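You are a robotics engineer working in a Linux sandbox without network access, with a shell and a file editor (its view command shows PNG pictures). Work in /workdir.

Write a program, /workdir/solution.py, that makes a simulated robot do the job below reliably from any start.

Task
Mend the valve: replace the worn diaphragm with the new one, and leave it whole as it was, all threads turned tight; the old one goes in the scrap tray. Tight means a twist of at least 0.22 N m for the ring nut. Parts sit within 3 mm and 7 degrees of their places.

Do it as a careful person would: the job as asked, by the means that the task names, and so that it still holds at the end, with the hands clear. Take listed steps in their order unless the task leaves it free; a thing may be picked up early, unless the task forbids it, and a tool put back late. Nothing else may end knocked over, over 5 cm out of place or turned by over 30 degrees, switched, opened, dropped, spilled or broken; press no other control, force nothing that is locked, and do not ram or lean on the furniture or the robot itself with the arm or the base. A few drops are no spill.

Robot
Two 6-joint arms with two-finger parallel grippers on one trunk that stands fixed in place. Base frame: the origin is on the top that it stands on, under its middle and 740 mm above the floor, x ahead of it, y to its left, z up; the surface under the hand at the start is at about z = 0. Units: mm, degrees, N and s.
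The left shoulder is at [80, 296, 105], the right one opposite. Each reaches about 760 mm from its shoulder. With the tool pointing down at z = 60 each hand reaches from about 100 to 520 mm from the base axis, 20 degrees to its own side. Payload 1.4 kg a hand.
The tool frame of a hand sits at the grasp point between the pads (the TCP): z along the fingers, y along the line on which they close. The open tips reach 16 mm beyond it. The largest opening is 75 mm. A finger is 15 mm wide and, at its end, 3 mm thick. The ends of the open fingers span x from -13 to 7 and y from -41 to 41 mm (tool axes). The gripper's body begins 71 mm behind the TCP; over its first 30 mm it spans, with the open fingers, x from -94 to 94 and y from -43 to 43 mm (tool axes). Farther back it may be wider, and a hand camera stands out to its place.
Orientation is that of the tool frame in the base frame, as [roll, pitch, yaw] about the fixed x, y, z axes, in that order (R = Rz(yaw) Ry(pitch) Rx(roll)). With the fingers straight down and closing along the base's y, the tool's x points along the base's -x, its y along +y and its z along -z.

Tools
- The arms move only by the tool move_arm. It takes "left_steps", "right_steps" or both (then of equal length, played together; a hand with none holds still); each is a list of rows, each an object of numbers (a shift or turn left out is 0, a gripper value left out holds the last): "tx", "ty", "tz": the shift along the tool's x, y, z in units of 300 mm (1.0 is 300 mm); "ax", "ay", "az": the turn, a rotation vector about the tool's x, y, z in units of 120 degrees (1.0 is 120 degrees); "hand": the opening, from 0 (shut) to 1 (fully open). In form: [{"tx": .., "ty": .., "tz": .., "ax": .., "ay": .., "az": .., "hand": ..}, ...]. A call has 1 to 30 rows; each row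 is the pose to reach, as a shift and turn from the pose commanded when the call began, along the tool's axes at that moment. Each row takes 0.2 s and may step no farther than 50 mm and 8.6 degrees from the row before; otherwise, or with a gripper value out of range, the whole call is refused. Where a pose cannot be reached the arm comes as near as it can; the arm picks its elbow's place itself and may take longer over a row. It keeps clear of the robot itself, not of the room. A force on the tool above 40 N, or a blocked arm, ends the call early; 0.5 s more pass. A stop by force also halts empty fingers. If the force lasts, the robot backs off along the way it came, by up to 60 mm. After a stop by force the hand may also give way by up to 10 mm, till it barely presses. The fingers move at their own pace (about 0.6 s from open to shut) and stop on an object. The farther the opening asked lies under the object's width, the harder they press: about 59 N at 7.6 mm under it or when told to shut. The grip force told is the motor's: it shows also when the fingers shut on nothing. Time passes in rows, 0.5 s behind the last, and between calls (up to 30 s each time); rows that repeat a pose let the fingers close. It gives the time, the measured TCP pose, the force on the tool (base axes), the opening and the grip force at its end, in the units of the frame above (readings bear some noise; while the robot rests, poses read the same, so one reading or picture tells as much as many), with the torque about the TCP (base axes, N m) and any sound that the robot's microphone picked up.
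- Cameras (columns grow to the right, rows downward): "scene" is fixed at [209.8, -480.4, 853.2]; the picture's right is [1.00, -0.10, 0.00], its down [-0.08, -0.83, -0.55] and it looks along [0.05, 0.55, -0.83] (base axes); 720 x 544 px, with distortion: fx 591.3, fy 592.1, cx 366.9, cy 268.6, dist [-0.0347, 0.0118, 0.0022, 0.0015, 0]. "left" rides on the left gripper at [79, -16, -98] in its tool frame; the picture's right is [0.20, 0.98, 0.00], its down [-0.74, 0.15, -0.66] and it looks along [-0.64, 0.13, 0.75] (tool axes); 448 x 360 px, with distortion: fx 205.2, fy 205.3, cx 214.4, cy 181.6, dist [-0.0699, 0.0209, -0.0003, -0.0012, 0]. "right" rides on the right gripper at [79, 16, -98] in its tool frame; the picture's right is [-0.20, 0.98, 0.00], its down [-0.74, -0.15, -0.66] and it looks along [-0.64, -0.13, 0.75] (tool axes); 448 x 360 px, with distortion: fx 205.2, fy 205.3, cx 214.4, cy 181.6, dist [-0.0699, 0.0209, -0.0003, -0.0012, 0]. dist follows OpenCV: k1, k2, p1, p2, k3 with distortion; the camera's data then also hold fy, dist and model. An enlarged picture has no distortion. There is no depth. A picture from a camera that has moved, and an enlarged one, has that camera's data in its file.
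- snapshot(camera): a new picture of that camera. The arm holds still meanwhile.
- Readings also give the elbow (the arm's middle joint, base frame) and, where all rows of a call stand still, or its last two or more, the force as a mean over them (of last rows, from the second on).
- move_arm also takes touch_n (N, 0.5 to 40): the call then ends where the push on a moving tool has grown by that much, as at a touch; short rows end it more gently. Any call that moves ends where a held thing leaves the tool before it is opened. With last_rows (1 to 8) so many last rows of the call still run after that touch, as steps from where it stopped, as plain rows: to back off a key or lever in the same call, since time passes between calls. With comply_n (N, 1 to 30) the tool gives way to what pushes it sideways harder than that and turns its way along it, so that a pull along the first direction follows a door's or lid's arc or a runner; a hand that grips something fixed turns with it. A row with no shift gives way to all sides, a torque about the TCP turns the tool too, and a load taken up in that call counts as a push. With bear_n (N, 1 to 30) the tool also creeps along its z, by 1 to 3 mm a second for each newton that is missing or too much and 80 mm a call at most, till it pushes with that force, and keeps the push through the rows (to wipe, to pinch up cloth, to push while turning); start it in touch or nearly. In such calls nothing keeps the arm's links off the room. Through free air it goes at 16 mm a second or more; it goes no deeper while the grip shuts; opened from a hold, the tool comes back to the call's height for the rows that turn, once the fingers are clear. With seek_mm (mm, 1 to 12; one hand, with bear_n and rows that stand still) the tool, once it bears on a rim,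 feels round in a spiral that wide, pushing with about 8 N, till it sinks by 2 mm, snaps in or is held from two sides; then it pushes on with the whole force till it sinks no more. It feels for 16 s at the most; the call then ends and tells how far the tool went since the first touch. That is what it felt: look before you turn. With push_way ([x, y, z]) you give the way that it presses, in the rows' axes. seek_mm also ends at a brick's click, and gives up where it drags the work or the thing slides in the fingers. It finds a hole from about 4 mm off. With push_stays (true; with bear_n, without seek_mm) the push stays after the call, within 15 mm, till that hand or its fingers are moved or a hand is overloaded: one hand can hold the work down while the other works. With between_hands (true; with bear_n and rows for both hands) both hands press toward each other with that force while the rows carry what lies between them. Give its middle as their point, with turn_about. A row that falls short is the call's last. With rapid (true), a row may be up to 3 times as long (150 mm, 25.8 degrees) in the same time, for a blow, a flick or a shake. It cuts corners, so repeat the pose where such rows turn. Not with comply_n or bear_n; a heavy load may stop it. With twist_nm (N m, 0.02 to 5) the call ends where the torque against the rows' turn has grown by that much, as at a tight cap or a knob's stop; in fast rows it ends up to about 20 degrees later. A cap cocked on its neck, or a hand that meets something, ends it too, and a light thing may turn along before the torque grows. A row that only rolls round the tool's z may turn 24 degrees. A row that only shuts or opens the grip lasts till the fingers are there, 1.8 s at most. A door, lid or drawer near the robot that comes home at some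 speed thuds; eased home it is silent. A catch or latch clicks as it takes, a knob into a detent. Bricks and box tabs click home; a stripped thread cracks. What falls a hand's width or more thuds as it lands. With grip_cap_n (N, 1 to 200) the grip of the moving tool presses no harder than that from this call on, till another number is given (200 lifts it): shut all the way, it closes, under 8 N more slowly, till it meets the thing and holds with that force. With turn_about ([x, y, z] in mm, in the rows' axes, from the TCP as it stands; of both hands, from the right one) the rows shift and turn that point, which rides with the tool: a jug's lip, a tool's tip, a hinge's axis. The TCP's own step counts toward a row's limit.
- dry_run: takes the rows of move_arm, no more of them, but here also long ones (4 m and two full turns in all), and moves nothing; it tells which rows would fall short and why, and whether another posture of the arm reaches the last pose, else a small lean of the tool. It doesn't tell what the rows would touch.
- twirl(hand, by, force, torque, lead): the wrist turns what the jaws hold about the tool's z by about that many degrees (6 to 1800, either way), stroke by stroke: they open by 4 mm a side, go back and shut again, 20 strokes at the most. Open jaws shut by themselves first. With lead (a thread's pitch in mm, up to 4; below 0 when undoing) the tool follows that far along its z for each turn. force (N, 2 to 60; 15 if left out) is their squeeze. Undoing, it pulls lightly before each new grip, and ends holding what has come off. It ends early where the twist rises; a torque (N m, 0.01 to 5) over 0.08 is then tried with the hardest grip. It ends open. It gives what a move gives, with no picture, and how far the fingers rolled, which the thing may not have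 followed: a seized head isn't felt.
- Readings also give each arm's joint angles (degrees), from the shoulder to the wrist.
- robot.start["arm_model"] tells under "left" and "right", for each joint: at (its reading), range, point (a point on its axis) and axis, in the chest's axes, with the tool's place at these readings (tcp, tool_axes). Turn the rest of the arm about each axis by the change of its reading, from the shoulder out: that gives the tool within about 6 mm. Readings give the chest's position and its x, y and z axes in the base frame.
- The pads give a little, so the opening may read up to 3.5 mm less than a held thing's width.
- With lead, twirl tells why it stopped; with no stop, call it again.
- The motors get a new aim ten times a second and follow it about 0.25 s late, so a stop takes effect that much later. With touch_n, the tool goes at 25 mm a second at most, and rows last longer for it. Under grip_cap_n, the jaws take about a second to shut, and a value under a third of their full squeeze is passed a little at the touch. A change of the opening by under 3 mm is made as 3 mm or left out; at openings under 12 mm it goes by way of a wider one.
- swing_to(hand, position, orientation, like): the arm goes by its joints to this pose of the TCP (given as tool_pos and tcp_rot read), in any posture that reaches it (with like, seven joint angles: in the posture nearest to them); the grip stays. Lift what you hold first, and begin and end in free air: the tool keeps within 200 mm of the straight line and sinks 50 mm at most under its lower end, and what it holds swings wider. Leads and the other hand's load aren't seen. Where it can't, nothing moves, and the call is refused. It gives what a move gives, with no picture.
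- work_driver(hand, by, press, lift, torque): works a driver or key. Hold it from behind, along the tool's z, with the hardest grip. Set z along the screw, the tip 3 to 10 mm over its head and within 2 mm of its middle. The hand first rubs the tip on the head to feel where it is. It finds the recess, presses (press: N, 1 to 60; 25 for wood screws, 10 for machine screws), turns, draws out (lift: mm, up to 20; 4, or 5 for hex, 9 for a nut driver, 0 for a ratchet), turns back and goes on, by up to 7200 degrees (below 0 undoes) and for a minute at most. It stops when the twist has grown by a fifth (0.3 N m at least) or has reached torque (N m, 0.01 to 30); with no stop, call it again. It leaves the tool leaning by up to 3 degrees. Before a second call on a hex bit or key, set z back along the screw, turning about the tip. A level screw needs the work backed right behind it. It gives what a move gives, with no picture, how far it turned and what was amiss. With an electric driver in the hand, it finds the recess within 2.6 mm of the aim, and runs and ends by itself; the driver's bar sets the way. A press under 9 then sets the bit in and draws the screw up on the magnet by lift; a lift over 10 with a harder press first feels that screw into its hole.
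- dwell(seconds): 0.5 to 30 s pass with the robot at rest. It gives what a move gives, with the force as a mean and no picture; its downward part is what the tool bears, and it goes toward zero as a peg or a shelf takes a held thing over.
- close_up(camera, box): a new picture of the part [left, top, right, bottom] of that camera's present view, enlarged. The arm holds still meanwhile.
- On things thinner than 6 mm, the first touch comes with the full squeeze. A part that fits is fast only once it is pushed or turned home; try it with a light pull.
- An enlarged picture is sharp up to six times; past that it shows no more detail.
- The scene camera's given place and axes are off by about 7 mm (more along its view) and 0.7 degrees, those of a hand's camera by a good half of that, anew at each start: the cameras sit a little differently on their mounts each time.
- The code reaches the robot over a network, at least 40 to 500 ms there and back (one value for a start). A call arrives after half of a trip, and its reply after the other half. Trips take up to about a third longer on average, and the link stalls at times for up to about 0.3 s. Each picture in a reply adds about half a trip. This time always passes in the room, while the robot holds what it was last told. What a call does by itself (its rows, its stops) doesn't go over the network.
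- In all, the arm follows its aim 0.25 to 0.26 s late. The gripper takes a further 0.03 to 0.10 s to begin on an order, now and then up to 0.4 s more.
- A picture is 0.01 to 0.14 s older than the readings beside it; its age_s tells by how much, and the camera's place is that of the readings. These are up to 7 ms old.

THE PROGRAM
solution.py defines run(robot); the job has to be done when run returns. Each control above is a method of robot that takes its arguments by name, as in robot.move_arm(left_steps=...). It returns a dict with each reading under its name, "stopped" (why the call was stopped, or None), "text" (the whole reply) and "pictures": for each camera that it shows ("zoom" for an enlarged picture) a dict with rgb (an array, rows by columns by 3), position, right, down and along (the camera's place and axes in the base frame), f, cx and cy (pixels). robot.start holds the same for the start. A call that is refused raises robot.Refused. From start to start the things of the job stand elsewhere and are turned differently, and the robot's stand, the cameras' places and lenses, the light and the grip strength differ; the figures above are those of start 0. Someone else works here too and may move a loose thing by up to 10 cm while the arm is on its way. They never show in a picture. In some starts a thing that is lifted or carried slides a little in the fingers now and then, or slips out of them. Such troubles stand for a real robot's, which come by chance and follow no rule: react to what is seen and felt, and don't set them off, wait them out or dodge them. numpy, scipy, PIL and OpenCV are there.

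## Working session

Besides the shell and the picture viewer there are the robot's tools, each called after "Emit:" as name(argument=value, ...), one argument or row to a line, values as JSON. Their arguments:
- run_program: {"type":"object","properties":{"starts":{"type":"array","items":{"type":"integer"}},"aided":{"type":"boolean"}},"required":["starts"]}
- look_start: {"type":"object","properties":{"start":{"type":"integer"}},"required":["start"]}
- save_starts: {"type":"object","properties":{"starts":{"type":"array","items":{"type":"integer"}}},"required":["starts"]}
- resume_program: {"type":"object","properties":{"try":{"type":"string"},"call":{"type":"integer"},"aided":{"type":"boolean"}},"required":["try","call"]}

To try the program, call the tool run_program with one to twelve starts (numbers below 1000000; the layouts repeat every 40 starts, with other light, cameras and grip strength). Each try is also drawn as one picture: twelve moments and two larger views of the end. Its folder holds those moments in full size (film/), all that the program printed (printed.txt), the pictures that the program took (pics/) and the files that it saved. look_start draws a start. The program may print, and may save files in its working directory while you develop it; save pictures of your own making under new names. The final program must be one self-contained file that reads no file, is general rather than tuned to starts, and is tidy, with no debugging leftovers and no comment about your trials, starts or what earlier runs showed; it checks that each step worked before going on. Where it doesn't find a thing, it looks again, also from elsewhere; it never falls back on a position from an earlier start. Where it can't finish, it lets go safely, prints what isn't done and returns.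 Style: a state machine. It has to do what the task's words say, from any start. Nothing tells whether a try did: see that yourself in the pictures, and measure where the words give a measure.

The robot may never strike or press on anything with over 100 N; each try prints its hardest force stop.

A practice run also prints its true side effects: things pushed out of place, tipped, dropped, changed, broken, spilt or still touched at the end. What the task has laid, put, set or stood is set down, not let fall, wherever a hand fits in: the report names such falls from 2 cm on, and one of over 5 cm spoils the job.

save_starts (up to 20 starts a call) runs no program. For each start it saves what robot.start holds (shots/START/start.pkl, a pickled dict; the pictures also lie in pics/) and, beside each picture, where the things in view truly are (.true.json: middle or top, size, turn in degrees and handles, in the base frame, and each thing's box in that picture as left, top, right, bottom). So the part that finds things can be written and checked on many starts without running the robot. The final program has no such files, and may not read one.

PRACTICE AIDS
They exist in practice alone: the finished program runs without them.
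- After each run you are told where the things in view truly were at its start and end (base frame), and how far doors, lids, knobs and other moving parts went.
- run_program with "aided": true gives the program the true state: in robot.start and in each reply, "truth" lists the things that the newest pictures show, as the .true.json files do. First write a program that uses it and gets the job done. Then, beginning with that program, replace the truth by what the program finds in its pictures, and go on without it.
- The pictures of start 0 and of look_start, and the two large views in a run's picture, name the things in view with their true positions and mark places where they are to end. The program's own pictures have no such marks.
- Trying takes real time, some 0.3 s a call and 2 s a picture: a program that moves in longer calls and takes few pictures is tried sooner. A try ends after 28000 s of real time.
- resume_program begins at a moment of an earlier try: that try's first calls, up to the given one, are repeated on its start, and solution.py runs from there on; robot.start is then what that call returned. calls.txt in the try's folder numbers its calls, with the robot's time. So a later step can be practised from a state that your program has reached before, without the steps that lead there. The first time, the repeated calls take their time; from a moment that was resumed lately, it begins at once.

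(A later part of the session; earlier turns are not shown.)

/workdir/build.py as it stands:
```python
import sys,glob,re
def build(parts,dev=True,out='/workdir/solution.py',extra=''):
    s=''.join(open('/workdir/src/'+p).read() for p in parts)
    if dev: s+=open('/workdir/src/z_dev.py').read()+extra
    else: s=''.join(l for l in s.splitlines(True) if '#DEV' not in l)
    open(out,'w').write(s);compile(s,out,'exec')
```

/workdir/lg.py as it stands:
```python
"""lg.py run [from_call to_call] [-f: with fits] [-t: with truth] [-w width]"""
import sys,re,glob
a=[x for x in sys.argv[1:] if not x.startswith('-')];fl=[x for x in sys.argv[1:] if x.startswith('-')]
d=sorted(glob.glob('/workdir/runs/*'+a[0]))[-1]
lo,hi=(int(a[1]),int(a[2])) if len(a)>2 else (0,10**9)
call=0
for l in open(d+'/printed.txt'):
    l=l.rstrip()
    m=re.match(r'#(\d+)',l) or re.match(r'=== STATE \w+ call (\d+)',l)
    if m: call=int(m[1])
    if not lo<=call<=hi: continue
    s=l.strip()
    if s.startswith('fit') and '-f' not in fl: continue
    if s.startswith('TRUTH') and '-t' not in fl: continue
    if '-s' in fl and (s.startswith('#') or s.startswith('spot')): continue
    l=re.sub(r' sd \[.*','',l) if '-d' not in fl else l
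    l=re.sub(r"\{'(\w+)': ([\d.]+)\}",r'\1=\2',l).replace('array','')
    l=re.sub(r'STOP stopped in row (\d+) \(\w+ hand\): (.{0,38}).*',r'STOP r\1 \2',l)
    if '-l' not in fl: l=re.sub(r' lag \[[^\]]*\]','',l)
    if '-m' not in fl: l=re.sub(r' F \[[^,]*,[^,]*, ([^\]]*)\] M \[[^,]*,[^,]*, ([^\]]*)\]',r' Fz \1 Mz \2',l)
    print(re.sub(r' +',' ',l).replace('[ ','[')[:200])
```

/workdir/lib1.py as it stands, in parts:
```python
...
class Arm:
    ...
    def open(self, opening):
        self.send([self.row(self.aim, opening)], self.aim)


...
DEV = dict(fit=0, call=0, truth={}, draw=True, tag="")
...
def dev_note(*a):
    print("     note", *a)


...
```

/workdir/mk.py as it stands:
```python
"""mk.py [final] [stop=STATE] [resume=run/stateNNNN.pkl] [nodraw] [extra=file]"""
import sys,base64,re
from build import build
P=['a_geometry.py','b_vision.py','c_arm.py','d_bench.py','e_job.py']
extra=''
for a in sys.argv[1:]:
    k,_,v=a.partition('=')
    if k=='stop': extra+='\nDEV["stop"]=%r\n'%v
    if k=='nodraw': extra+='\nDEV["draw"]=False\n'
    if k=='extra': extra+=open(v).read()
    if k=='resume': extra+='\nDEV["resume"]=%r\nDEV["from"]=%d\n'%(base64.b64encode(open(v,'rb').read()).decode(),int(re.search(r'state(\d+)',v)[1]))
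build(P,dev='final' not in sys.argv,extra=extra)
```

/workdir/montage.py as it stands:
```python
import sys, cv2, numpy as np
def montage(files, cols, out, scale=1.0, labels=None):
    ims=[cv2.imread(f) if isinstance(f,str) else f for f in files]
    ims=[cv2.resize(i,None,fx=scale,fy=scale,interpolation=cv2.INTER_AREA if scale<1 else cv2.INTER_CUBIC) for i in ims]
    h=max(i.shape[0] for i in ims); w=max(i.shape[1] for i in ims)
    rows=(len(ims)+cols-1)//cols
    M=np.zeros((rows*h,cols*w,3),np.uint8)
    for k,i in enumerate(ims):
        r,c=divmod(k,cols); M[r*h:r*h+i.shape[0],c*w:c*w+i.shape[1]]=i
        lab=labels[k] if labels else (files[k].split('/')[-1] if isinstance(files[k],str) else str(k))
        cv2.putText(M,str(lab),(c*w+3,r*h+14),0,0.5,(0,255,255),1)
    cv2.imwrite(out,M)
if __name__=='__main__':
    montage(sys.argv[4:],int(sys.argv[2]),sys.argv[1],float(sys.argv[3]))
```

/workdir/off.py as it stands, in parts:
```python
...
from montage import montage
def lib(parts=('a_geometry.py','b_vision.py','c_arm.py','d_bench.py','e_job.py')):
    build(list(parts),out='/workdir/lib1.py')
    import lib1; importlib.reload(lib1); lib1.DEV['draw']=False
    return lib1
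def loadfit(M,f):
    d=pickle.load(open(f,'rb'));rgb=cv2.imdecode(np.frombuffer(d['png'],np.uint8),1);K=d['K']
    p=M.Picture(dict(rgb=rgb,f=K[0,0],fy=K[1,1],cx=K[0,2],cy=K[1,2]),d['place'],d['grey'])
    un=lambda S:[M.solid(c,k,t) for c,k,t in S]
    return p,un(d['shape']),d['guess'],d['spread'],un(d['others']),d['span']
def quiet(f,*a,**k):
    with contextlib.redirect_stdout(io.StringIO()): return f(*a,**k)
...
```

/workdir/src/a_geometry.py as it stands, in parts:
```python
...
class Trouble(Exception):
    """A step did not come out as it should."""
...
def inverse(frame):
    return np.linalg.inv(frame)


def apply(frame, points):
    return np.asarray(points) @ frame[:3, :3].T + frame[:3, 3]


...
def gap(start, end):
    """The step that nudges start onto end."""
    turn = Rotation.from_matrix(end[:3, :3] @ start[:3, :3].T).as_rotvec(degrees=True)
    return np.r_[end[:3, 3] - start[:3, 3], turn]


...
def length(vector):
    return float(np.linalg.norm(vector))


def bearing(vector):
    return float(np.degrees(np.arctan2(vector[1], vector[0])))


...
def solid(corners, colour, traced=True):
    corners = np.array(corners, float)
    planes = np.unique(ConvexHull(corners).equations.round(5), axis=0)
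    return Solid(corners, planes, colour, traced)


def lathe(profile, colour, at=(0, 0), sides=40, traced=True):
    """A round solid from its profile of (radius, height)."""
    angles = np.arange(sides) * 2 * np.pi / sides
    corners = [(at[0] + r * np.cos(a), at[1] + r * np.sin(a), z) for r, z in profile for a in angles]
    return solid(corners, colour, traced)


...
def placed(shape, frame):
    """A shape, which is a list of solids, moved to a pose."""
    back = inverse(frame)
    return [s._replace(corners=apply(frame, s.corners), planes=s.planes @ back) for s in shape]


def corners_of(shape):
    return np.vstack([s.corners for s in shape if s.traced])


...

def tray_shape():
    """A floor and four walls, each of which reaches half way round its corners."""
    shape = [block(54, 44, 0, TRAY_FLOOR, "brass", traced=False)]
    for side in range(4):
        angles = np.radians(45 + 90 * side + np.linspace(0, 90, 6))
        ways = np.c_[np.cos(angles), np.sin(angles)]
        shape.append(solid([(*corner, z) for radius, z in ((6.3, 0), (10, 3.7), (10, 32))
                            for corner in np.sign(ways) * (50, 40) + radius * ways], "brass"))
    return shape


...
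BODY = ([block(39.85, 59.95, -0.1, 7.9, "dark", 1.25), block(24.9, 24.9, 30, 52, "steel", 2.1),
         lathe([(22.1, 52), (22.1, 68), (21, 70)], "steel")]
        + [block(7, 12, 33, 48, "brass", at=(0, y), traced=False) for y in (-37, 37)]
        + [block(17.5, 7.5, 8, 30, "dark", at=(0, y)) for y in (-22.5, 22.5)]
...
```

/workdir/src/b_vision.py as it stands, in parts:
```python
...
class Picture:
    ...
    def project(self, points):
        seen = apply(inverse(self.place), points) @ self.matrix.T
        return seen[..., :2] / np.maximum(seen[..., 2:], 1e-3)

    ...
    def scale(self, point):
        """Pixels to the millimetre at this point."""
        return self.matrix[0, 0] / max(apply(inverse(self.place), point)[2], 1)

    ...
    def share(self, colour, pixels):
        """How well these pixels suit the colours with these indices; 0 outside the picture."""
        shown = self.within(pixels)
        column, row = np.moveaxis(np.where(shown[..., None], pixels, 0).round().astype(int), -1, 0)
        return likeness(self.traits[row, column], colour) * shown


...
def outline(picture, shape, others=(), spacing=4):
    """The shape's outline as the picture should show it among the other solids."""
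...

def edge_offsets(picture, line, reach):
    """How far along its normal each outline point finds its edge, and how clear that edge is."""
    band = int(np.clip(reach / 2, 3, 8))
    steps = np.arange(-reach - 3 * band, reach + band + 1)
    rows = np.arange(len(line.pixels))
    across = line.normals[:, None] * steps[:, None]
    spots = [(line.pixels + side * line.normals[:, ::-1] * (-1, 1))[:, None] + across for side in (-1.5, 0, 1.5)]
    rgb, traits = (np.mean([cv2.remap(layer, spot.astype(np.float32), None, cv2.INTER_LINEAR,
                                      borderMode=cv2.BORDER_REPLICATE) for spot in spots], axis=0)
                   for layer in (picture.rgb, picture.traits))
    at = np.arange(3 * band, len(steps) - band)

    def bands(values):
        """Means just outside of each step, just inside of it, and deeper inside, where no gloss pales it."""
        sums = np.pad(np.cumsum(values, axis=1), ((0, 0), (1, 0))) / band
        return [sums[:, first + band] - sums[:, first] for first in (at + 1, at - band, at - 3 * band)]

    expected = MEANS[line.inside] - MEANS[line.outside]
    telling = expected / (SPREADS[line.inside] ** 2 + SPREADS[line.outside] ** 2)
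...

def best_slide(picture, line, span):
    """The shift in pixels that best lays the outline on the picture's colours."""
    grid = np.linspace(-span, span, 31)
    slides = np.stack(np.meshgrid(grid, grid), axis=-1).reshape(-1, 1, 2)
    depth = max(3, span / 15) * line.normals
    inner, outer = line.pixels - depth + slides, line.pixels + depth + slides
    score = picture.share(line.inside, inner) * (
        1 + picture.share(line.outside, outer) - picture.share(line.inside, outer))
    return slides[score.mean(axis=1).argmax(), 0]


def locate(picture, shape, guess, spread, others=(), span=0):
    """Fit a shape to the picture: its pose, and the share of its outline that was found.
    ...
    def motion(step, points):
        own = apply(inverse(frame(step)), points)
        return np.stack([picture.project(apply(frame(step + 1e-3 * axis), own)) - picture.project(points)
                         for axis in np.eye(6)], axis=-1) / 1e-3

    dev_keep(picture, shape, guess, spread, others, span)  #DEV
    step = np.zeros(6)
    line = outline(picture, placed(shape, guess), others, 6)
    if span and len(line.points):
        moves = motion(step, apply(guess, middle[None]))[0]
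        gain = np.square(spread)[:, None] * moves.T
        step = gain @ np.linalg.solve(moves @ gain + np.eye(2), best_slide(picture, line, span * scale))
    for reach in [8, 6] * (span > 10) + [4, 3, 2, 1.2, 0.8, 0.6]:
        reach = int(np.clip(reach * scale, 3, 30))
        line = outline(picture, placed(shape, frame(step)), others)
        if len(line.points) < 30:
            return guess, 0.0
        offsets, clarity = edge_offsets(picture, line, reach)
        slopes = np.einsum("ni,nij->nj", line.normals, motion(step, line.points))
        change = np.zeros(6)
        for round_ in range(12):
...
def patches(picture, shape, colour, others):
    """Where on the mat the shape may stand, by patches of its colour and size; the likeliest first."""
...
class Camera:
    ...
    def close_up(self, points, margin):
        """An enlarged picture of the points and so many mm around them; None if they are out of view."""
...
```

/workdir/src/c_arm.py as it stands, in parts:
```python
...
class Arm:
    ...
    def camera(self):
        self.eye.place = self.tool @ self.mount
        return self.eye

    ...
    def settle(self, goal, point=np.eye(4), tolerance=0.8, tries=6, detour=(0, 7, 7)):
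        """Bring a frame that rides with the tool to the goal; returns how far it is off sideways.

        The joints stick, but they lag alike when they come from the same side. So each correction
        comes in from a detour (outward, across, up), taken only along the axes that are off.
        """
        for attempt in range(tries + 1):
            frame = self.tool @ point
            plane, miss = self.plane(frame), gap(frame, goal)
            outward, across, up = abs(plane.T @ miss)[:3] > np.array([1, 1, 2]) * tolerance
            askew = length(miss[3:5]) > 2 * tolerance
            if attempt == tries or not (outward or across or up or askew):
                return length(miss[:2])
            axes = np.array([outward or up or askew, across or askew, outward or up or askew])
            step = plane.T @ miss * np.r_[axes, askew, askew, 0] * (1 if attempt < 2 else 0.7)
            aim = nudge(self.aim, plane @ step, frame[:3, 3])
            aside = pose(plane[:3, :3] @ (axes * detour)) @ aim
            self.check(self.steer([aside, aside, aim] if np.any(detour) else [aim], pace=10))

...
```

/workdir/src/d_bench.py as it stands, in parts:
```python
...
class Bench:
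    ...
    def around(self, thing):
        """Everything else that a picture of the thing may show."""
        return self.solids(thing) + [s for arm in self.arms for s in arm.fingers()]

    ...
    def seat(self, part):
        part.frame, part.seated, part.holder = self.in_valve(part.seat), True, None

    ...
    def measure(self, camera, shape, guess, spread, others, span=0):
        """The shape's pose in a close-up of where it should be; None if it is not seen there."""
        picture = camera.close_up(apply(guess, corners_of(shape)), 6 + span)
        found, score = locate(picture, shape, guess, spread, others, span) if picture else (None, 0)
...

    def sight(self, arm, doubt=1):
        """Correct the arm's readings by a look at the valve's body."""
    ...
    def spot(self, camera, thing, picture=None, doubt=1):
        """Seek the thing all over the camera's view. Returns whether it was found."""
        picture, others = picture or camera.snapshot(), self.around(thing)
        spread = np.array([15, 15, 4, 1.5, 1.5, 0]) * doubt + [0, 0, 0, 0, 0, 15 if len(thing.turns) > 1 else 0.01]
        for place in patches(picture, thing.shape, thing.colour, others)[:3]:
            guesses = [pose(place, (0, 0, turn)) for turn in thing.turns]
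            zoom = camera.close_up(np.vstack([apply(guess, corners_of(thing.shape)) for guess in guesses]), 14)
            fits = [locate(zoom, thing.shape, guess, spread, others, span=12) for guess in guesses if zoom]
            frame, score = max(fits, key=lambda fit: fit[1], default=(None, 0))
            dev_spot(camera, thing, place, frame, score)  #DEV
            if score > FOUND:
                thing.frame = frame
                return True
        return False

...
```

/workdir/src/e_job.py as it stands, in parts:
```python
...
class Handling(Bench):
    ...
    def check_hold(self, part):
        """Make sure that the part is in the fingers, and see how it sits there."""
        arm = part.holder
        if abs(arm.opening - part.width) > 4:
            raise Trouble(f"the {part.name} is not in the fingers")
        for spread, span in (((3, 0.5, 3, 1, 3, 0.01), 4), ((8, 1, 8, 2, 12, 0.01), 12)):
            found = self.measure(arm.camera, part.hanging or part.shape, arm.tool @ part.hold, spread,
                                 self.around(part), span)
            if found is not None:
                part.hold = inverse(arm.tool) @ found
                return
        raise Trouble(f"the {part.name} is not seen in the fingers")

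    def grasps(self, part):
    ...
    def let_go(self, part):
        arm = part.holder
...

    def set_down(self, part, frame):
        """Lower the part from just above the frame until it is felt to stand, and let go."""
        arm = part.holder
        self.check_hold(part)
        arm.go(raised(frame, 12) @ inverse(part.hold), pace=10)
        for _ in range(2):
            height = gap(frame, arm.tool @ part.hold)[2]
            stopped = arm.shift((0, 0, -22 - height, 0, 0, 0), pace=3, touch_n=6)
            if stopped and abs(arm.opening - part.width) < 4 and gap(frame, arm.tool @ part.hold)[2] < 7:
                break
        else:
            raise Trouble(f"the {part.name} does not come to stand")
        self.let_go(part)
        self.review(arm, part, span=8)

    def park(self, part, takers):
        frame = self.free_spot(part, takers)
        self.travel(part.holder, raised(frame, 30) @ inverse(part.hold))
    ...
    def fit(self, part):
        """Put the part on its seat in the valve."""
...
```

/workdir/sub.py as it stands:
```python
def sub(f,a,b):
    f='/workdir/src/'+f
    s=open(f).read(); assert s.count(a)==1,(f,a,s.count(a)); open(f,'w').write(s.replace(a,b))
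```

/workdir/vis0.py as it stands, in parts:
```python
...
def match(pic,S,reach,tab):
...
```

```bash
cd /workdir && python3 - <<'E'
from sub import sub
sub('b_vision.py','''def edge_offsets(picture, line, reach):
    """How far along its normal each outline point finds its edge, and how clear that edge is."""
    band = int(np.clip(reach / 2, 3, 8))
    steps = np.arange(-reach - 3 * band, reach + band + 1)
    rows = np.arange(len(line.pixels))
    across = line.normals[:, None] * steps[:, None]
    spots = [(line.pixels + side * line.normals[:, ::-1] * (-1, 1))[:, None] + across for side in (-1.5, 0, 1.5)]
    rgb, traits = (np.mean([cv2.remap(layer, spot.astype(np.float32), None, cv2.INTER_LINEAR,
                                      borderMode=cv2.BORDER_REPLICATE) for spot in spots], axis=0)
                   for layer in (picture.rgb, picture.traits))
''','''def profiles(layer, line, steps):
    """For each outline point the layer's values at these steps along its normal."""
    across = line.normals[:, None] * steps[:, None]
    spots = [(line.pixels + side * line.normals[:, ::-1] * (-1, 1))[:, None] + across for side in (-2, -1, 0, 1, 2)]
    return np.mean([cv2.remap(layer, spot.astype(np.float32), None, cv2.INTER_LINEAR, borderMode=cv2.BORDER_REPLICATE)
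                    for spot in spots], axis=0)


def agreement(picture, shape, others):
    """The share of the shape's outline that lies right on an edge, whatever the colours there are."""
    line = outline(picture, shape, others)
    if len(line.points) < 30:
        return 0.0
    rgb = profiles(picture.rgb, line, np.arange(-7, 8))
    return float(np.mean(abs(np.linalg.norm(rgb[:, 2:] - rgb[:, :-2], axis=2).argmax(axis=1) - 6) <= 1))


def edge_offsets(picture, line, reach):
    """How far along its normal each outline point finds its edge, and how clear that edge is."""
    band = int(np.clip(reach / 2, 3, 8))
    steps = np.arange(-reach - 3 * band, reach + band + 1)
    rows = np.arange(len(line.pixels))
    rgb, traits = profiles(picture.rgb, line, steps), profiles(picture.traits, line, steps)
''')
sub('a_geometry.py','''def tray_shape():''','''def tube(profile, colour):
    """A hollow round shape from the (radius, height) corners of its wall."""
    return [solid([(r * np.cos(a), r * np.sin(a), z) for r, z in profile
                   for a in np.radians(start + np.linspace(0, 30, 4))], colour) for start in range(0, 360, 30)]


def tray_shape():''')
sub('a_geometry.py','''         lathe([(22.1, 52), (22.1, 68), (21, 70)], "steel")]
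''','''         lathe([(20, 52), (20, 62)], "steel", sides=12, traced=False)]
        + tube([(18.3, 52), (22.1, 52), (22.1, 68), (21, 70), (18.3, 70)], "steel")
''')
sub('e_job.py','''        for spread, span in (((3, 0.5, 3, 1, 3, 0.01), 4), ((8, 1, 8, 2, 12, 0.01), 12)):
            found = self.measure(arm.camera, part.hanging or part.shape, arm.tool @ part.hold, spread,
                                 self.around(part), span)
            if found is not None:
                part.hold = inverse(arm.tool) @ found
                return
        raise Trouble(f"the {part.name} is not seen in the fingers")
''','''        shape, guess, others = part.hanging or part.shape, arm.tool @ part.hold, self.around(part)
        picture = arm.camera.close_up(apply(guess, corners_of(shape)), 12)
        frames = [guess]
        for spread, span in (((1, 0.5, 1, 1, 2, 0.01), 0), ((3, 0.5, 3, 1, 4, 0.01), 4), ((8, 1, 8, 2, 12, 0.01), 12)):
            frames.append(locate(picture, shape, guess, spread, others, span)[0])
            scores = [agreement(picture, placed(shape, frame), others) for frame in frames]
            if max(scores) > 0.8:
                break
        dev_note("hold", np.array(scores), gap(np.eye(4), inverse(guess) @ frames[np.argmax(scores)]))  #DEV
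        if max(scores) < 0.6:
            raise Trouble(f"the {part.name} is not seen in the fingers")
        part.hold = inverse(arm.tool) @ frames[np.argmax(scores)]
''')
sub('e_job.py','''        self.let_go(part)
        self.seat(part)
''','''        self.let_go(part)
        self.seat(part)
        self.sight(arm)  #DEV
        self.measure(arm.camera, part.shape, part.frame, (2, 2, 2, 2, 2, 0.01), self.around(part), 3)  #DEV
''')
sub('c_arm.py','''            askew = length(miss[3:5]) > 2 * tolerance''','''            askew = length(miss[3:5]) > 2''')
sub('d_bench.py','''            fits = [locate(zoom, thing.shape, guess, spread, others, span=12) for guess in guesses if zoom]
            frame, score = max(fits, key=lambda fit: fit[1], default=(None, 0))
''','''            fits = [locate(zoom, thing.shape, guess, spread, others, span) for guess in guesses if zoom]
            frame, score = max(fits, key=lambda fit: fit[1], default=(None, 0))
''')
sub('d_bench.py','''for guess in guesses]), 14)''','''for guess in guesses]), span)''')
sub('d_bench.py','''        for place in patches(''','''        span = 10 + np.ptp(corners_of(thing.shape), axis=0).max() / 8
        for place in patches(''')
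E
cat > t7.py <<'E'
from off import *
import time
M=lib();np.set_printoptions(suppress=True,precision=2,linewidth=200)
for r,ns in (('020_start6',range(60,66)),('020_start6',range(73,79))):
  for span in (12,25):
    o=[]
    for n in ns:
        p,sh,g,sp,ot,_=loadfit(M,f'runs/{r}/fit{n:03d}.pkl')
        T,sc=quiet(M.locate,p,M.TRAY,g,sp,ot,span);o.append((round(sc,2),round(M.bearing(T[:3,0]))))
    print(span,o)
for r,n in (('020_start6',85),('020_start6',89),('020_start30',62),('020_start0',85)):
    p,sh,g,sp,ot,span=loadfit(M,f'runs/{r}/fit{n:03d}.pkl')
    for S in (sh,M.BODY):
        t=time.time();T,sc=quiet(M.locate,p,S,g,sp,ot,span);print(sc,T[:3,3],'%.2f s'%(time.time()-t))
E
python3 t7.py; python3 lg.py 020_start6 0 42 | grep spot; python3 montage.py view/m.png 3 0.9 runs/020_start6/fit059_measure.jpg runs/020_start6/fit063_spot.jpg runs/020_start6/fit079_measure.jpg runs/020_start6/fit081_measure.jpg runs/020_start6/fit085_measure.jpg runs/020_start6/fit049_measure.jpg
```

```text
12 [(0.49, -2), (0.04, 28), (0.09, 61), (0.45, 87), (0.05, 116), (0.17, 172)]
25 [(0.49, -2), (0.04, 29), (0.07, 61), (0.45, 87), (0.05, 116), (0.11, 161)]
12 [(0.55, -3), (0.1, 22), (0.09, 66), (0.95, 87), (0.11, 116), (0.07, 152)]
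25 [(0.55, -3), (0.13, 14), (0.09, 66), (0.71, 88), (0.14, 106), (0.1, 157)]
0.8417721518987342 [ 163.04 -156.5     0.1 ] 0.18 s
0.8412698412698413 [ 163.03 -156.5     0.1 ] 0.25 s
0.8814102564102564 [ 162.99 -155.89   -0.38] 0.17 s
0.8768328445747801 [ 163.06 -155.88   -0.38] 0.25 s
0.9603658536585366 [310.09 202.56  -0.63] 0.20 s
0.9418282548476454 [310.14 202.56  -0.58] 0.28 s
0.987012987012987 [313.2  108.72  -0.33] 0.18 s
0.9618768328445748 [313.23 108.71  -0.33] 0.25 s
 spot left valve [309. 524. -0.] -> (([300.2, 532.6, -0.2]), 0.6, 93) score 0.19
 spot right valve [157. -161. -0.] -> (([158.6, -157.5, 0.6]), 1.3, -3) score 0.85
 spot left valve [170. -69. -0.] -> (([184.8, -111.5, -17.8]), 3.4, 5) score 0.94
 spot right valve [366. 273. -0.] -> (([366. , 272.8, -0. ]), 0.0, 0) score 0.00
 spot right valve [157. -160. -0.] -> (([158.5, -156.4, 0.2]), 1.3, -3) score 0.86
 spot right new diaphragm [177. -43. -0.] -> (([180.4, -36.3, -1.6]), 0.7, 0) score 0.79
 spot right scrap tray [224. -460. 0.] -> (([199.7, -474. , -0.8]), 0.5, 177) score 0.79
```

View /workdir/view/m.png

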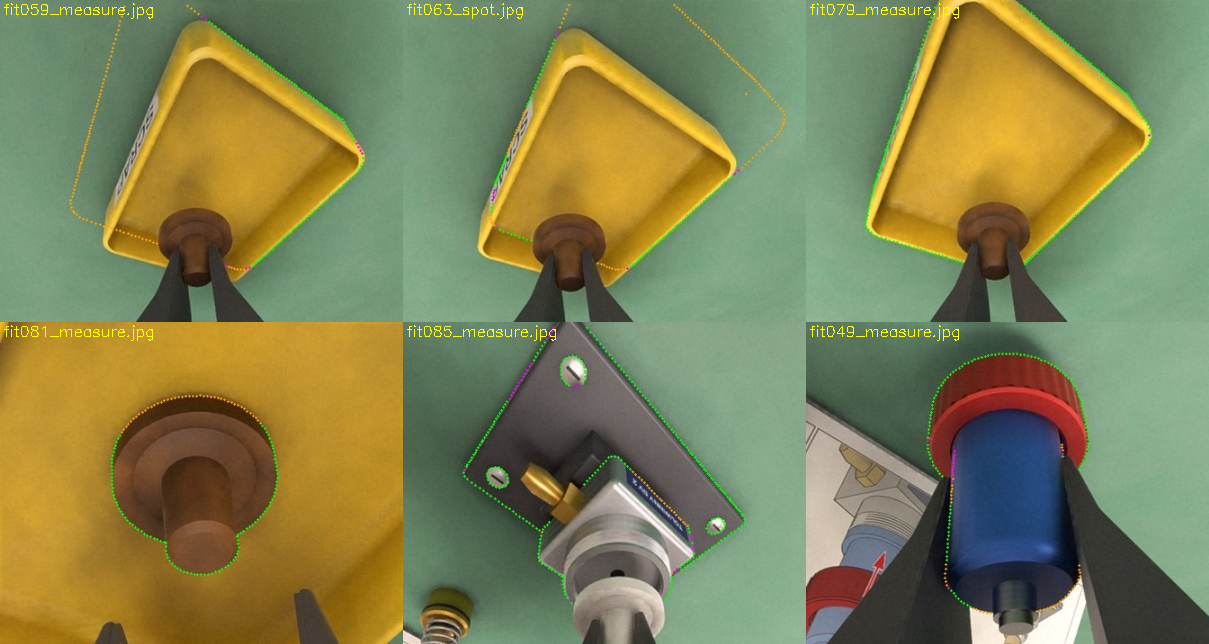

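```bash
cd /workdir && python3 - <<'E'
from sub import sub
sub('b_vision.py','''def best_slide(picture, line, span):
    """The shift in pixels that best lays the outline on the picture's colours."""
    grid = np.linspace(-span, span, 31)
    slides = np.stack(np.meshgrid(grid, grid), axis=-1).reshape(-1, 1, 2)
    depth = max(3, span / 15) * line.normals
    inner, outer = line.pixels - depth + slides, line.pixels + depth + slides
    score = picture.share(line.inside, inner) * (
        1 + picture.share(line.outside, outer) - picture.share(line.inside, outer))
    return slides[score.mean(axis=1).argmax(), 0]
''','''def best_slide(picture, line, axes, span):
    """How far to shift the outline along two axes to lay it best on the picture's colours."""
    slides = np.array(list(product(np.linspace(-span, span, 31), repeat=2)))
    pixels = picture.project(line.points + (slides @ axes)[:, None])
    depth = max(3, span / 15 * picture.scale(line.points.mean(axis=0))) * line.normals
    inner, outer = pixels - depth, pixels + depth
    score = picture.share(line.inside, inner) * (
        1 + picture.share(line.outside, outer) - picture.share(line.inside, outer))
    return slides[score.mean(axis=1).argmax()]
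''')
sub('b_vision.py','''        moves = motion(step, apply(guess, middle[None]))[0]
        gain = np.square(spread)[:, None] * moves.T
        step = gain @ np.linalg.solve(moves @ gain + np.eye(2), best_slide(picture, line, span * scale))
''','''        loosest = np.argsort(np.negative(spread[:3]), kind="stable")[:2]
        step[loosest] = best_slide(picture, line, guess[:3, loosest].T, span)
''')
E
cat > reg.py <<'E'
"""reg.py runs...: replay all saved fits and compare with the logged scores"""
from off import *
import re
from multiprocessing import Pool
M=lib();np.set_printoptions(suppress=True,precision=1,linewidth=200)
def one(a):
    r,n,who,old,x=a
    p,sh,g,sp,ot,span=loadfit(M,f'{r}/fit{n:03d}.pkl')
    if who=='spot': span=10+np.ptp(M.corners_of(sh),axis=0).max()/8
    T,sc=quiet(M.locate,p,sh,g,sp,ot,span)
    return r,n,who,sh[0].colour,old,sc,x,M.gap(np.eye(4),M.inverse(g)@T)
A=[]
for r in sys.argv[1:]:
    for l in open(r+'/printed.txt'):
        m=re.match(r' +fit (\d+) (\w+) +n \d+ inl ([\d.]+) x (\[.*?\])',l)
        if m: A.append((r,int(m[1]),m[2],float(m[3]),m[4]))
with Pool(2) as P: R=P.map(one,A)
for r,n,who,c,old,sc,x,y in R:
    if abs(old-sc)>0.12 and max(old,sc)>0.55: print(r,n,who,c,old,round(sc,2),x,y)
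print(len(R),np.mean([max(r[4],.55) for r in R]),np.mean([max(r[5],.55) for r in R]))
E
OMP_NUM_THREADS=1 OPENBLAS_NUM_THREADS=1 python3 reg.py runs/020_start*
```

```text
multiprocessing.pool.RemoteTraceback: 
"""
Traceback (most recent call last):
  File "/workdir/reg.py", line 10, in one
    T,sc=quiet(M.locate,p,sh,g,sp,ot,span)
         ~~~~~^^^^^^^^^^^^^^^^^^^^^^^^^^^^
  File "/workdir/off.py", line 15, in quiet
    with contextlib.redirect_stdout(io.StringIO()): return f(*a,**k)
                                                           ~^^^^^^^^
  File "/workdir/lib1.py", line 387, in locate
    for reach in [8, 6] * (span > 10) + [4, 3, 2, 1.2, 0.8, 0.6]:
                 ~~~~~~~^~~~~~~~~~~~~
TypeError: can't multiply sequence by non-int of type 'numpy.bool'
"""

The above exception was the direct cause of the following exception:

Traceback (most recent call last):
  File "/workdir/reg.py", line 17, in <module>
    with Pool(2) as P: R=P.map(one,A)
                         ~~~~~^^^^^^^
TypeError: can't multiply sequence by non-int of type 'numpy.bool'
```

```bash
cd /workdir && python3 - <<'E'
from sub import sub
sub('b_vision.py','''    for reach in [8, 6] * (span > 10) + [4, 3, 2, 1.2, 0.8, 0.6]:''','''    for reach in (8, 6, 4, 3, 2, 1.2, 0.8, 0.6)[0 if span > 10 else 2 if span else 4:]:''')
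E
OMP_NUM_THREADS=1 OPENBLAS_NUM_THREADS=1 python3 reg.py runs/020_start*
```

```text
runs/020_start0 25 spot brass 0.89 0.61 [  9.47   0.62   2.49   0.15   0.88 -28.6 ] [  8.1   0.5   2.6   0.    0.4 -28.2]
runs/020_start30 20 spot dark 0.9 0.48 [  4.31 -33.27  -4.71  -0.11  -3.44  28.67] [  7.5 -31.5  -4.8   1.4  -3.5  10.1]
runs/020_start30 29 spot brass 0.94 0.6 [-1.33  5.68  3.19  0.11  0.78 30.72] [-2.   2.9  0.9 -0.8  1.  28.5]
runs/020_start30 31 spot brass 0.71 0.93 [  4.08   4.02   3.11   0.36   0.76 -29.12] [  4.2   4.1   3.2   0.5   0.6 -29.2]
runs/020_start6 35 spot brass 0.3 0.78 [ -0.62 -14.25   1.02  -0.07  -0.05  -2.44] [-24.3 -14.4  -0.8  -0.3   0.2  -2.5]
runs/020_start6 38 spot brass 0.39 0.99 [ 0.98 13.85 -0.55  0.05 -0.04 -2.21] [-23.8  15.8   1.3   0.1   0.5  -2.5]
runs/020_start6 40 spot brass 0.79 0.09 [13.84 24.59 -0.78  0.46 -0.1  27.46] [-8.2 13.1  1.2  0.1  0.1 -1.8]
runs/020_start6 63 spot brass 0.44 0.92 [ -0.34 -11.23  -3.48   0.38   1.01  -2.82] [-24.7  -9.4  -1.9   1.8   1.3  -3. ]
runs/020_start6 75 spot brass 0.1 0.96 [-1.14  0.08 -0.2   0.03  0.    5.89] [-10.6  -8.7  -2.9   0.2   1.6  27.1]
356 0.7771348314606742 0.7787903965780497
```

```bash
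cd /workdir && python3 mk.py
```

```text
(no output)
```

Emit:
run_program(
  starts=[39,6,8,4],
  aided=true,
)

```text
start 39: the program ran to its end; ended at 442 s after 319 calls; force stops 0; side effects: dv bonnet is still touched; picture: runs/021_start39/film.png
truly, at the start (base frame, mm): new diaphragm middle [233.0, 83.0, 13.0], turned -37.0 degrees; air cylinder middle [310.0, 200.0, 107.0], turned -90.0 degrees; ring nut middle [310.0, 200.0, 72.0], turned -90.0 degrees; scrap tray top [370.0, -130.0, 4.0], turned -90.0 degrees; leaflet middle [500.0, 287.0, 133.0], turned -92.0 degrees; scrap tray middle [370.0, -130.0, 16.0], turned -90.0 degrees
truly, at the end (base frame, mm): new diaphragm middle [309.0, 200.0, 75.0], turned -6.0 degrees; valve piston middle [309.0, 199.0, 91.0], turned -86.0 degrees; return spring middle [309.0, 200.0, 112.0], turned -86.0 degrees; air cylinder middle [309.0, 200.0, 181.0], turned -83.0 degrees; ring nut middle [309.0, 200.0, 146.0], turned 8.0 degrees; leaflet middle [500.0, 287.0, 133.0], turned -92.0 degrees; scrap tray middle [370.0, -130.0, 16.0], turned -90.0 degrees
lag [ 0.3 -0.5 -4.3  0.6  0.2 -0.2] F [2.3, -0.2, 0.3] M [0.01, 0.06, -0.01] w 36.3 g 22.7  
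     fit 140 measure  n 428 inl 0.89 x [ 0.19  0.31  0.33  0.04  0.03 -0.09] sd [0.13 0.09 0.27 0.15 0.2  0.1 ]
     fit 141 check_hold  n 148 inl 0.30 x [-0.01 -0.08 -0.09 -0.26 -0.12  0.  ] sd [0.64 0.22 0.98 0.58 1.53 0.01]
     fit 142 check_hold  n 150 inl 0.71 x [ 0.05 -0.17 -4.78 -0.05 -1.36  0.  ] sd [0.61 0.19 0.67 0.48 1.29 0.01]
     note hold [0.38 0.43 0.82] [ 0.52 -0.19 -4.77 -0.05 -1.36  0.  ]
        TRUTH air cylinder ([309.0, 200.0, 172.0], 1) -83.0
        TRUTH ring nut ([309.0, 200.0, 137.0], 1) 8.0
#311 [434] l settle<fit<<lambda> n3 : at [307.1 200.  174. ] lag [ 0.5 -0.3 -0.9  0.4 -0.3 -0.2] F [2.8, 0.0, 2.2] M [0.02, 0.05, -0.03] w 36.3 g 22.6  
        TRUTH air cylinder ([310.0, 200.0, 174.0], 1) -83.0
        TRUTH ring nut ([310.0, 199.0, 139.0], 1) 8.0
#312 [436] l settle<fit<<lambda> n3 : at [308.1 199.7 176.2] lag [ 0.1 -0.2 -1.1  0.5 -0.1 -0.2] F [1.5, 0.3, 1.8] M [0.01, 0.02, -0.01] w 36.3 g 22.6  
     fit 143 measure  n 426 inl 0.85 x [-0.05 -0.   -0.23 -0.   -0.03  0.01] sd [0.13 0.09 0.27 0.15 0.21 0.1 ]
     fit 144 check_hold  n 155 inl 0.73 x [ 0.02 -0.01 -0.16 -0.03  0.05 -0.  ] sd [0.42 0.15 0.49 0.38 1.03 0.01]
     note hold [0.83 0.87] [ 0.01 -0.02 -0.16 -0.03  0.05 -0.  ]
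        TRUTH air cylinder ([309.0, 200.0, 161.0], 2) -83.0
        TRUTH ring nut ([309.0, 200.0, 126.0], 2) 8.0
#315 [438] l shift<glide<fit n5 {'touch_n': 6}: at [307.6 199.6 163.1] lag [ 0.4  0.4 -6.3  0.3 -0.6 -0.2] F [1.6, 0.9, -0.5] M [-0.01, 0.03, -0.03] w 36.3 g 23.1 STOP stopped in row 5 (left hand): the force on the tool changed by as much as was asked; the commanded pose now lies on the row's line, as far along as the tool got 
     fit 145 measure  n 403 inl 0.89 x [-0.11 -0.2  -0.02  0.04 -0.05  0.04] sd [0.13 0.1  0.27 0.16 0.23 0.1 ]
     fit 146 check_hold  n 156 inl 0.72 x [ 0.03 -0.01 -0.1  -0.    0.06 -0.  ] sd [0.42 0.15 0.49 0.4  1.06 0.01]
     note hold [0.88 0.89] [ 0.01 -0.01 -0.1  -0.    0.06 -0.  ]
     note seated miss [  0.35   0.42 -53.81   0.89   0.48  -0.24]
        TRUTH air cylinder ([309.0, 200.0, 181.0], 1) -83.0
        TRUTH ring nut ([309.0, 200.0, 146.0], 1) 8.0
#318 [441] l shift<glide<fit n6 : at [307.3 200.5 183. ] lag [ 0.9 -0.1 -1.7  0.5  0.  -0.2] F [-2.8, 0.9, -3.6] M [0.01, -0.06, 0.01] w 36.3 g 22.9  
Trouble: the air cylinder does not go home
Not done: air cylinder fitted; ring nut tight; hands clear

start 6: the program ran to its end; ended at 434 s after 320 calls; force stops 0; side effects: dv bonnet is still touched; picture: runs/021_start6/film.png
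truly, at the start (base frame, mm): new diaphragm middle [173.0, -31.0, 13.0], turned -64.0 degrees; air cylinder middle [160.0, -150.0, 107.0], turned -90.0 degrees; ring nut middle [160.0, -150.0, 72.0], turned -90.0 degrees; scrap tray top [220.0, -480.0, 4.0], turned -90.0 degrees; leaflet middle [448.0, -116.0, 133.0], turned -102.0 degrees; scrap tray middle [220.0, -480.0, 16.0], turned -90.0 degrees
truly, at the end (base frame, mm): air cylinder middle [161.0, -150.0, 107.0], turned -90.0 degrees; ring nut middle [160.0, -150.0, 78.0], turned 3.0 degrees; worn diaphragm middle [217.0, -479.0, 17.0], turned 165.0 degrees; scrap tray top [220.0, -480.0, 4.0], turned -90.0 degrees; leaflet middle [448.0, -116.0, 133.0], turned -102.0 degrees; scrap tray middle [220.0, -480.0, 16.0], turned -90.0 degrees

#311 [426] r settle<fit<<lambda> n3 : at [ 160.4 -159.   174. ] lag [ 1.   0.7 -1.5  0.2 -0.2  0.2] F [0.8, 2.3, 2.0] M [-0.1, 0.08, 0.0] w 36.1 g 22.7  
     fit 140 measure  n 360 inl 0.75 x [-0.55 -0.19 -0.   -0.02  0.04  0.03] sd [0.15 0.13 0.38 0.17 0.18 0.13]
     fit 141 check_hold  n 160 inl 0.78 x [-0.04  0.03 -0.03 -0.03 -0.16 -0.  ] sd [0.42 0.14 0.36 0.42 1.16 0.01]
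     note hold [0.8 0.8] [ 0.  0.  0. -0. -0. -0.]
        TRUTH air cylinder ([163.0, -150.0, 154.0], 2) -90.0
        TRUTH ring nut ([163.0, -150.0, 119.0], 2) 3.0
#314 [428] r shift<glide<fit n5 {'touch_n': 6}: at [ 161.1 -159.3  155.2] lag [ 0.7  1.  -1.2  0.2 -0.1  0.1] F [2.2, 1.4, 1.4] M [-0.01, 0.02, -0.01] w 36.1 g 22.6  
        TRUTH air cylinder ([163.0, -150.0, 136.0], 2) -90.0
        TRUTH ring nut ([163.0, -150.0, 101.0], 2) 3.0
#315 [430] r shift<glide<fit n5 {'touch_n': 6}: at [ 160.7 -159.1  137.7] lag [ 0.7  1.  -2.   0.3 -0.1  0.1] F [1.4, 0.7, 1.5] M [-0.06, 0.03, 0.0] w 36.1 g 22.8  
        TRUTH return spring ([162.0, -149.0, 112.0], 0) -81.0
        TRUTH air cylinder ([163.0, -150.0, 117.0], 2) -90.0
        TRUTH ring nut ([163.0, -150.0, 82.0], 2) 3.0
#316 [432] r shift<glide<fit n5 {'touch_n': 6}: at [ 160.8 -158.4  119.1] lag [ 0.6  0.3 -2.2  0.1 -0.2  0.2] F [2.7, 3.3, 1.8] M [-0.08, 0.02, 0.0] w 36.1 g 22.7  
        TRUTH valve piston ([161.0, -150.0, 91.0], 0) -93.0
        TRUTH air cylinder ([161.0, -150.0, 107.0], 1) -90.0
        TRUTH ring nut ([160.0, -150.0, 78.0], 0) 3.0
#317 [433] r shift<glide<fit n5 {'touch_n': 6}: at [ 159.5 -158.8  108.6] lag [  1.9   0.2 -10.6  -0.5  -0.1   0.2] F [-1.6, -1.4, -0.2] M [0.04, -0.02, -0.02] w 36.1 g 22.4 STOP stopped in row 5 (right hand): the force on the tool changed by as much as was asked; the commanded pose now lies on the row's line, as far along as the tool got 
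     fit 142 measure  n 288 inl 0.80 x [-1.61  0.67  0.62 -0.13  0.08 -0.12] sd [0.23 0.19 0.35 0.31 0.42 0.14]
     fit 143 check_hold  n 160 inl 0.41 x [ 0.14 -0.01 -0.   -0.01 -0.68 -0.  ] sd [0.61 0.23 0.42 0.51 1.46 0.01]
     fit 144 check_hold  n 160 inl 0.44 x [ 1.41 -0.28  0.92  0.05 -2.98 -0.  ] sd [0.71 0.25 0.87 0.77 1.9  0.01]
     fit 145 check_hold  n 152 inl 0.57 x [ 1.27 -0.31  0.53 -1.09 -5.11 -0.  ] sd [0.84 0.29 0.7  0.59 1.83 0.01]
     note hold [0.41 0.44 0.45 0.55] [ 3.05 -0.68  0.61 -1.09 -5.11 -0.  ]
Trouble: the air cylinder is not seen in the fingers
Not done: air cylinder fitted; ring nut tight; hands clear

start 8: the program ran to its end; ended at 533 s after 354 calls; force stops 0; side effects: dv bonnet is still touched; picture: runs/021_start8/film.png
truly, at the start (base frame, mm): new diaphragm middle [191.0, 74.0, 13.0], turned -155.0 degrees; air cylinder middle [310.0, 0.0, 107.0], turned -90.0 degrees; ring nut middle [310.0, 0.0, 72.0], turned -90.0 degrees; scrap tray top [248.0, -173.0, 4.0], turned -171.0 degrees; scrap tray middle [248.0, -173.0, 16.0], turned -171.0 degrees; leaflet middle [536.0, -65.0, 133.0], turned -110.0 degrees
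truly, at the end (base frame, mm): new diaphragm middle [311.0, -1.0, 75.0], turned -134.0 degrees; valve piston middle [311.0, -1.0, 91.0], turned -85.0 degrees; return spring middle [311.0, -2.0, 112.0], turned -81.0 degrees; air cylinder middle [313.0, 2.0, 183.0], turned 39.0 degrees; ring nut middle [312.0, 1.0, 148.0], turned -51.0 degrees; worn diaphragm middle [248.0, -176.0, 17.0], turned -101.0 degrees; scrap tray top [248.0, -173.0, 4.0], turned -171.0 degrees; leaflet middle [544.0, -60.0, 133.0], turned -109.0 degrees; scrap tray middle [248.0, -173.0, 16.0], turned -171.0 degrees
5 inl 0.81 x [-0.08  0.02  0.06 -0.14 -0.23  0.  ] sd [0.43 0.1  0.44 0.32 1.04 0.01]
     note hold [0.76 0.76 0.75 0.75] [ 0. -0.  0.  0.  0. -0.]
#346 [525] r settle<fit<<lambda> n3 : at [309.    9.7 176. ] lag [ 1.4  0.2  0.4  0.3 -0.3  0.4] F [-2.8, -0.9, -3.1] M [0.0, -0.03, -0.04] w 36.0 g 23.1  
        TRUTH air cylinder ([311.0, 2.0, 172.0], 5) 40.0
        TRUTH ring nut ([310.0, 1.0, 137.0], 5) -50.0
#347 [526] r settle<fit<<lambda> n3 : at [309.4   9.4 176.2] lag [ 1.9 -0.3  0.2  0.3 -0.3  0.2] F [-1.0, 0.1, -2.6] M [0.02, 0.01, -0.07] w 36.0 g 22.8  
     fit 136 measure  n 359 inl 0.70 x [-0.12 -0.1  -0.07  0.01  0.1   0.01] sd [0.19 0.16 0.46 0.25 0.26 0.15]
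     fit 137 check_hold  n 174 inl 0.82 x [ 0.01 -0.01  0.01 -0.01  0.01 -0.  ] sd [0.37 0.11 0.38 0.35 0.93 0.01]
     fit 138 check_hold  n 175 inl 0.82 x [ 0.03 -0.01 -0.01  0.01  0.06 -0.  ] sd [0.46 0.11 0.45 0.37 1.13 0.01]
     fit 139 check_hold  n 175 inl 0.82 x [ 0.05 -0.02 -0.02  0.03  0.12 -0.  ] sd [0.5  0.12 0.48 0.41 1.23 0.01]
     note hold [0.76 0.78 0.78 0.77] [ 0.01 -0.01 -0.01  0.01  0.06 -0.  ]
        TRUTH air cylinder ([313.0, 2.0, 170.0], 5) 39.0
        TRUTH ring nut ([311.0, 1.0, 135.0], 5) -51.0
#350 [529] r shift<glide<fit n5 {'touch_n': 6}: at [311.2   9.7 173.3] lag [  0.6  -0.7 -15.    0.4  -0.3   0.5] F [1.2, 2.3, 0.5] M [0.01, 0.02, -0.03] w 36.0 g 22.7 STOP stopped in row 2 (right hand): the force on the tool changed by as much as was asked; the commanded pose now lies on the row's line, as far along as the tool got 
     fit 140 measure  n 360 inl 0.71 x [ 0.34  0.11 -0.29 -0.02  0.01 -0.01] sd [0.18 0.16 0.44 0.25 0.26 0.16]
     fit 141 check_hold  n 174 inl 0.80 x [-0.02  0.    0.   -0.03 -0.02  0.  ] sd [0.38 0.11 0.38 0.35 0.94 0.01]
     fit 142 check_hold  n 174 inl 0.80 x [-0.03  0.    0.01 -0.03 -0.04  0.  ] sd [0.46 0.11 0.45 0.36 1.11 0.01]
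     fit 143 check_hold  n 174 inl 0.80 x [-0.05  0.01  0.03 -0.06 -0.11  0.  ] sd [0.48 0.11 0.46 0.37 1.17 0.01]
     note hold [0.78 0.77 0.77 0.77] [ 0.  0.  0. -0. -0. -0.]
     note seated miss [ -0.73  -0.26 -63.28   0.29  -0.52   0.67]
        TRUTH air cylinder ([313.0, 2.0, 183.0], 4) 39.0
        TRUTH ring nut ([312.0, 1.0, 148.0], 4) -51.0
#353 [532] r shift<glide<fit n3 : at [310.7   8.9 186.7] lag [-0.3  0.4 -4.4 -0.5  0.4  0.5] F [-1.3, 0.0, -1.9] M [0.07, -0.05, -0.03] w 36.0 g 23.1  
Trouble: the air cylinder does not go home
Not done: air cylinder fitted; ring nut tight; hands clear

start 4: the program ran to its end; ended at 374 s after 269 calls; force stops 0; side effects: none; picture: runs/021_start4/film.png
truly, at the start (base frame, mm): new diaphragm middle [372.0, 75.0, 13.0], turned 92.0 degrees; air cylinder middle [310.0, 200.0, 107.0], turned -90.0 degrees; ring nut middle [310.0, 200.0, 72.0], turned -90.0 degrees; scrap tray top [370.0, -130.0, 4.0], turned -90.0 degrees; scrap tray middle [370.0, -130.0, 16.0], turned -90.0 degrees; leaflet middle [568.0, 63.0, 133.0], turned -91.0 degrees
truly, at the end (base frame, mm): valve piston middle [199.0, 84.0, 15.0], turned -126.0 degrees; return spring middle [199.0, 84.0, 36.0], turned -126.0 degrees; air cylinder middle [310.0, 358.0, 37.0], turned -51.0 degrees; ring nut middle [309.0, 358.0, 9.0], turned 40.0 degrees
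rray([ 517.8, -202.5,    0.9]), 0.0, 0) score 0.09
Trouble: the worn diaphragm is not found
=== STATE SCRAP_DIAPHRAGM call 246 real 481 error [('left', array([ 0.5, -1.6, -5.4,  1.5,  3.4,  0.3])), ('right', array([ 0. ,  0. , -4.1, -2.6,  3.7,  0. ]))]
#247 [349] l go<cross<travel n24 : at [304.2  55.2 114.5] lag [ 1.  -4.9  0.6 -0.3 -0.5 -0.1] F [-3.1, 3.6, -2.0] M [0.04, 0.06, -0.04] w 30.0 g 0.0  
#248 [352] l go<cross<travel n10 : at [ 369.  -147.5   82.7] lag [-2.6  0.5 -5.8  0.6  0.6  0.1] F [-4.4, 7.1, -2.6] M [-0.02, -0.02, -0.04] w 30.0 g 0.1  
     fit 67 measure  n 120 inl 0.52 x [-1.5  -0.17 -1.6  -0.28  0.48 -0.  ] sd [0.67 0.15 0.74 0.57 1.31 0.01]
     fit 68 spot  n 209 inl 0.03 x [15.47  4.52  0.32 -0.01  0.    0.  ] sd [2.64 5.27 3.69 1.5  1.49 0.01]
     spot scene worn diaphragm [ 527. -187.    0.] -> (array([ 542.7, -182.7,    0.3]), 0.0, 0) score 0.03
#253 [357] l go<cross<travel n18 : at [157.7 131.3 189.4] lag [-2.8  4.1  0.6  0.4  0.3 -0.6] F [1.6, -2.0, 2.2] M [-0.08, -0.01, 0.03] w 30.0 g 0.1  
#255 [359] l go<cross<travel n10 : at [245.6 283.4 187.3] lag [ 3.6  0.1  2.7 -0.4 -0.1  0.8] F [-3.2, -1.1, -5.3] M [-0.05, -0.06, -0.06] w 30.0 g 0.0  
#257 [362] l go<cross<travel n9 : at [183.2 445.3 188. ] lag [-1.1  0.3  2.  -0.3  0.   1.2] F [0.8, -1.0, -0.1] M [0.03, 0.02, -0.06] w 30.0 g 0.1  
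#259 [367] r go<cross<travel n24 : at [ 156.5 -135.   190.1] lag [-1.6 -0.5 -0.1 -0.2  0.3  1.1] F [1.9, 1.3, 2.9] M [0.0, 0.0, -0.02] w 74.9 g 0.1  
     spot right worn diaphragm [344. 231.  -0.] -> (array([344., 231.,  -0.]), 0.0, 0) score 0.00
     fit 69 spot  n 95 inl 0.16 x [17.67 -6.67  0.2   0.01  0.04 -0.  ] sd [3.43 7.67 3.34 1.47 1.34 0.01]
     spot right worn diaphragm [318. 329.  -0.] -> (array([335.6, 322.8,   0.2]), 0.0, 0) score 0.16
#263 [370] r go<cross<travel n9 : at [ 246.3 -281.5  187.8] lag [ 2.9 -2.   2.2  0.2 -0.3 -0.9] F [-0.7, 1.7, -1.6] M [-0.03, 0.0, -0.03] w 74.9 g 0.1  
#265 [373] r go<cross<travel n10 : at [ 183.7 -445.4  191.1] lag [-1.7 -0.1 -1.1  0.5  0.2 -0.5] F [1.3, 0.9, 0.6] M [0.02, 0.01, -0.01] w 74.9 g 0.1  
     fit 70 spot  n 210 inl 0.03 x [15.91  3.97  0.39  0.   -0.06  0.  ] sd [2.63 5.28 3.69 1.49 1.48 0.01]
     spot scene worn diaphragm [ 527. -187.    0.] -> (array([ 543.1, -183.1,    0.4]), 0.1, 0) score 0.03
Trouble: the worn diaphragm is not found
Not done: worn diaphragm in the scrap tray; new diaphragm fitted; piston and spring fitted; air cylinder fitted; ring nut tight; hands clear
```

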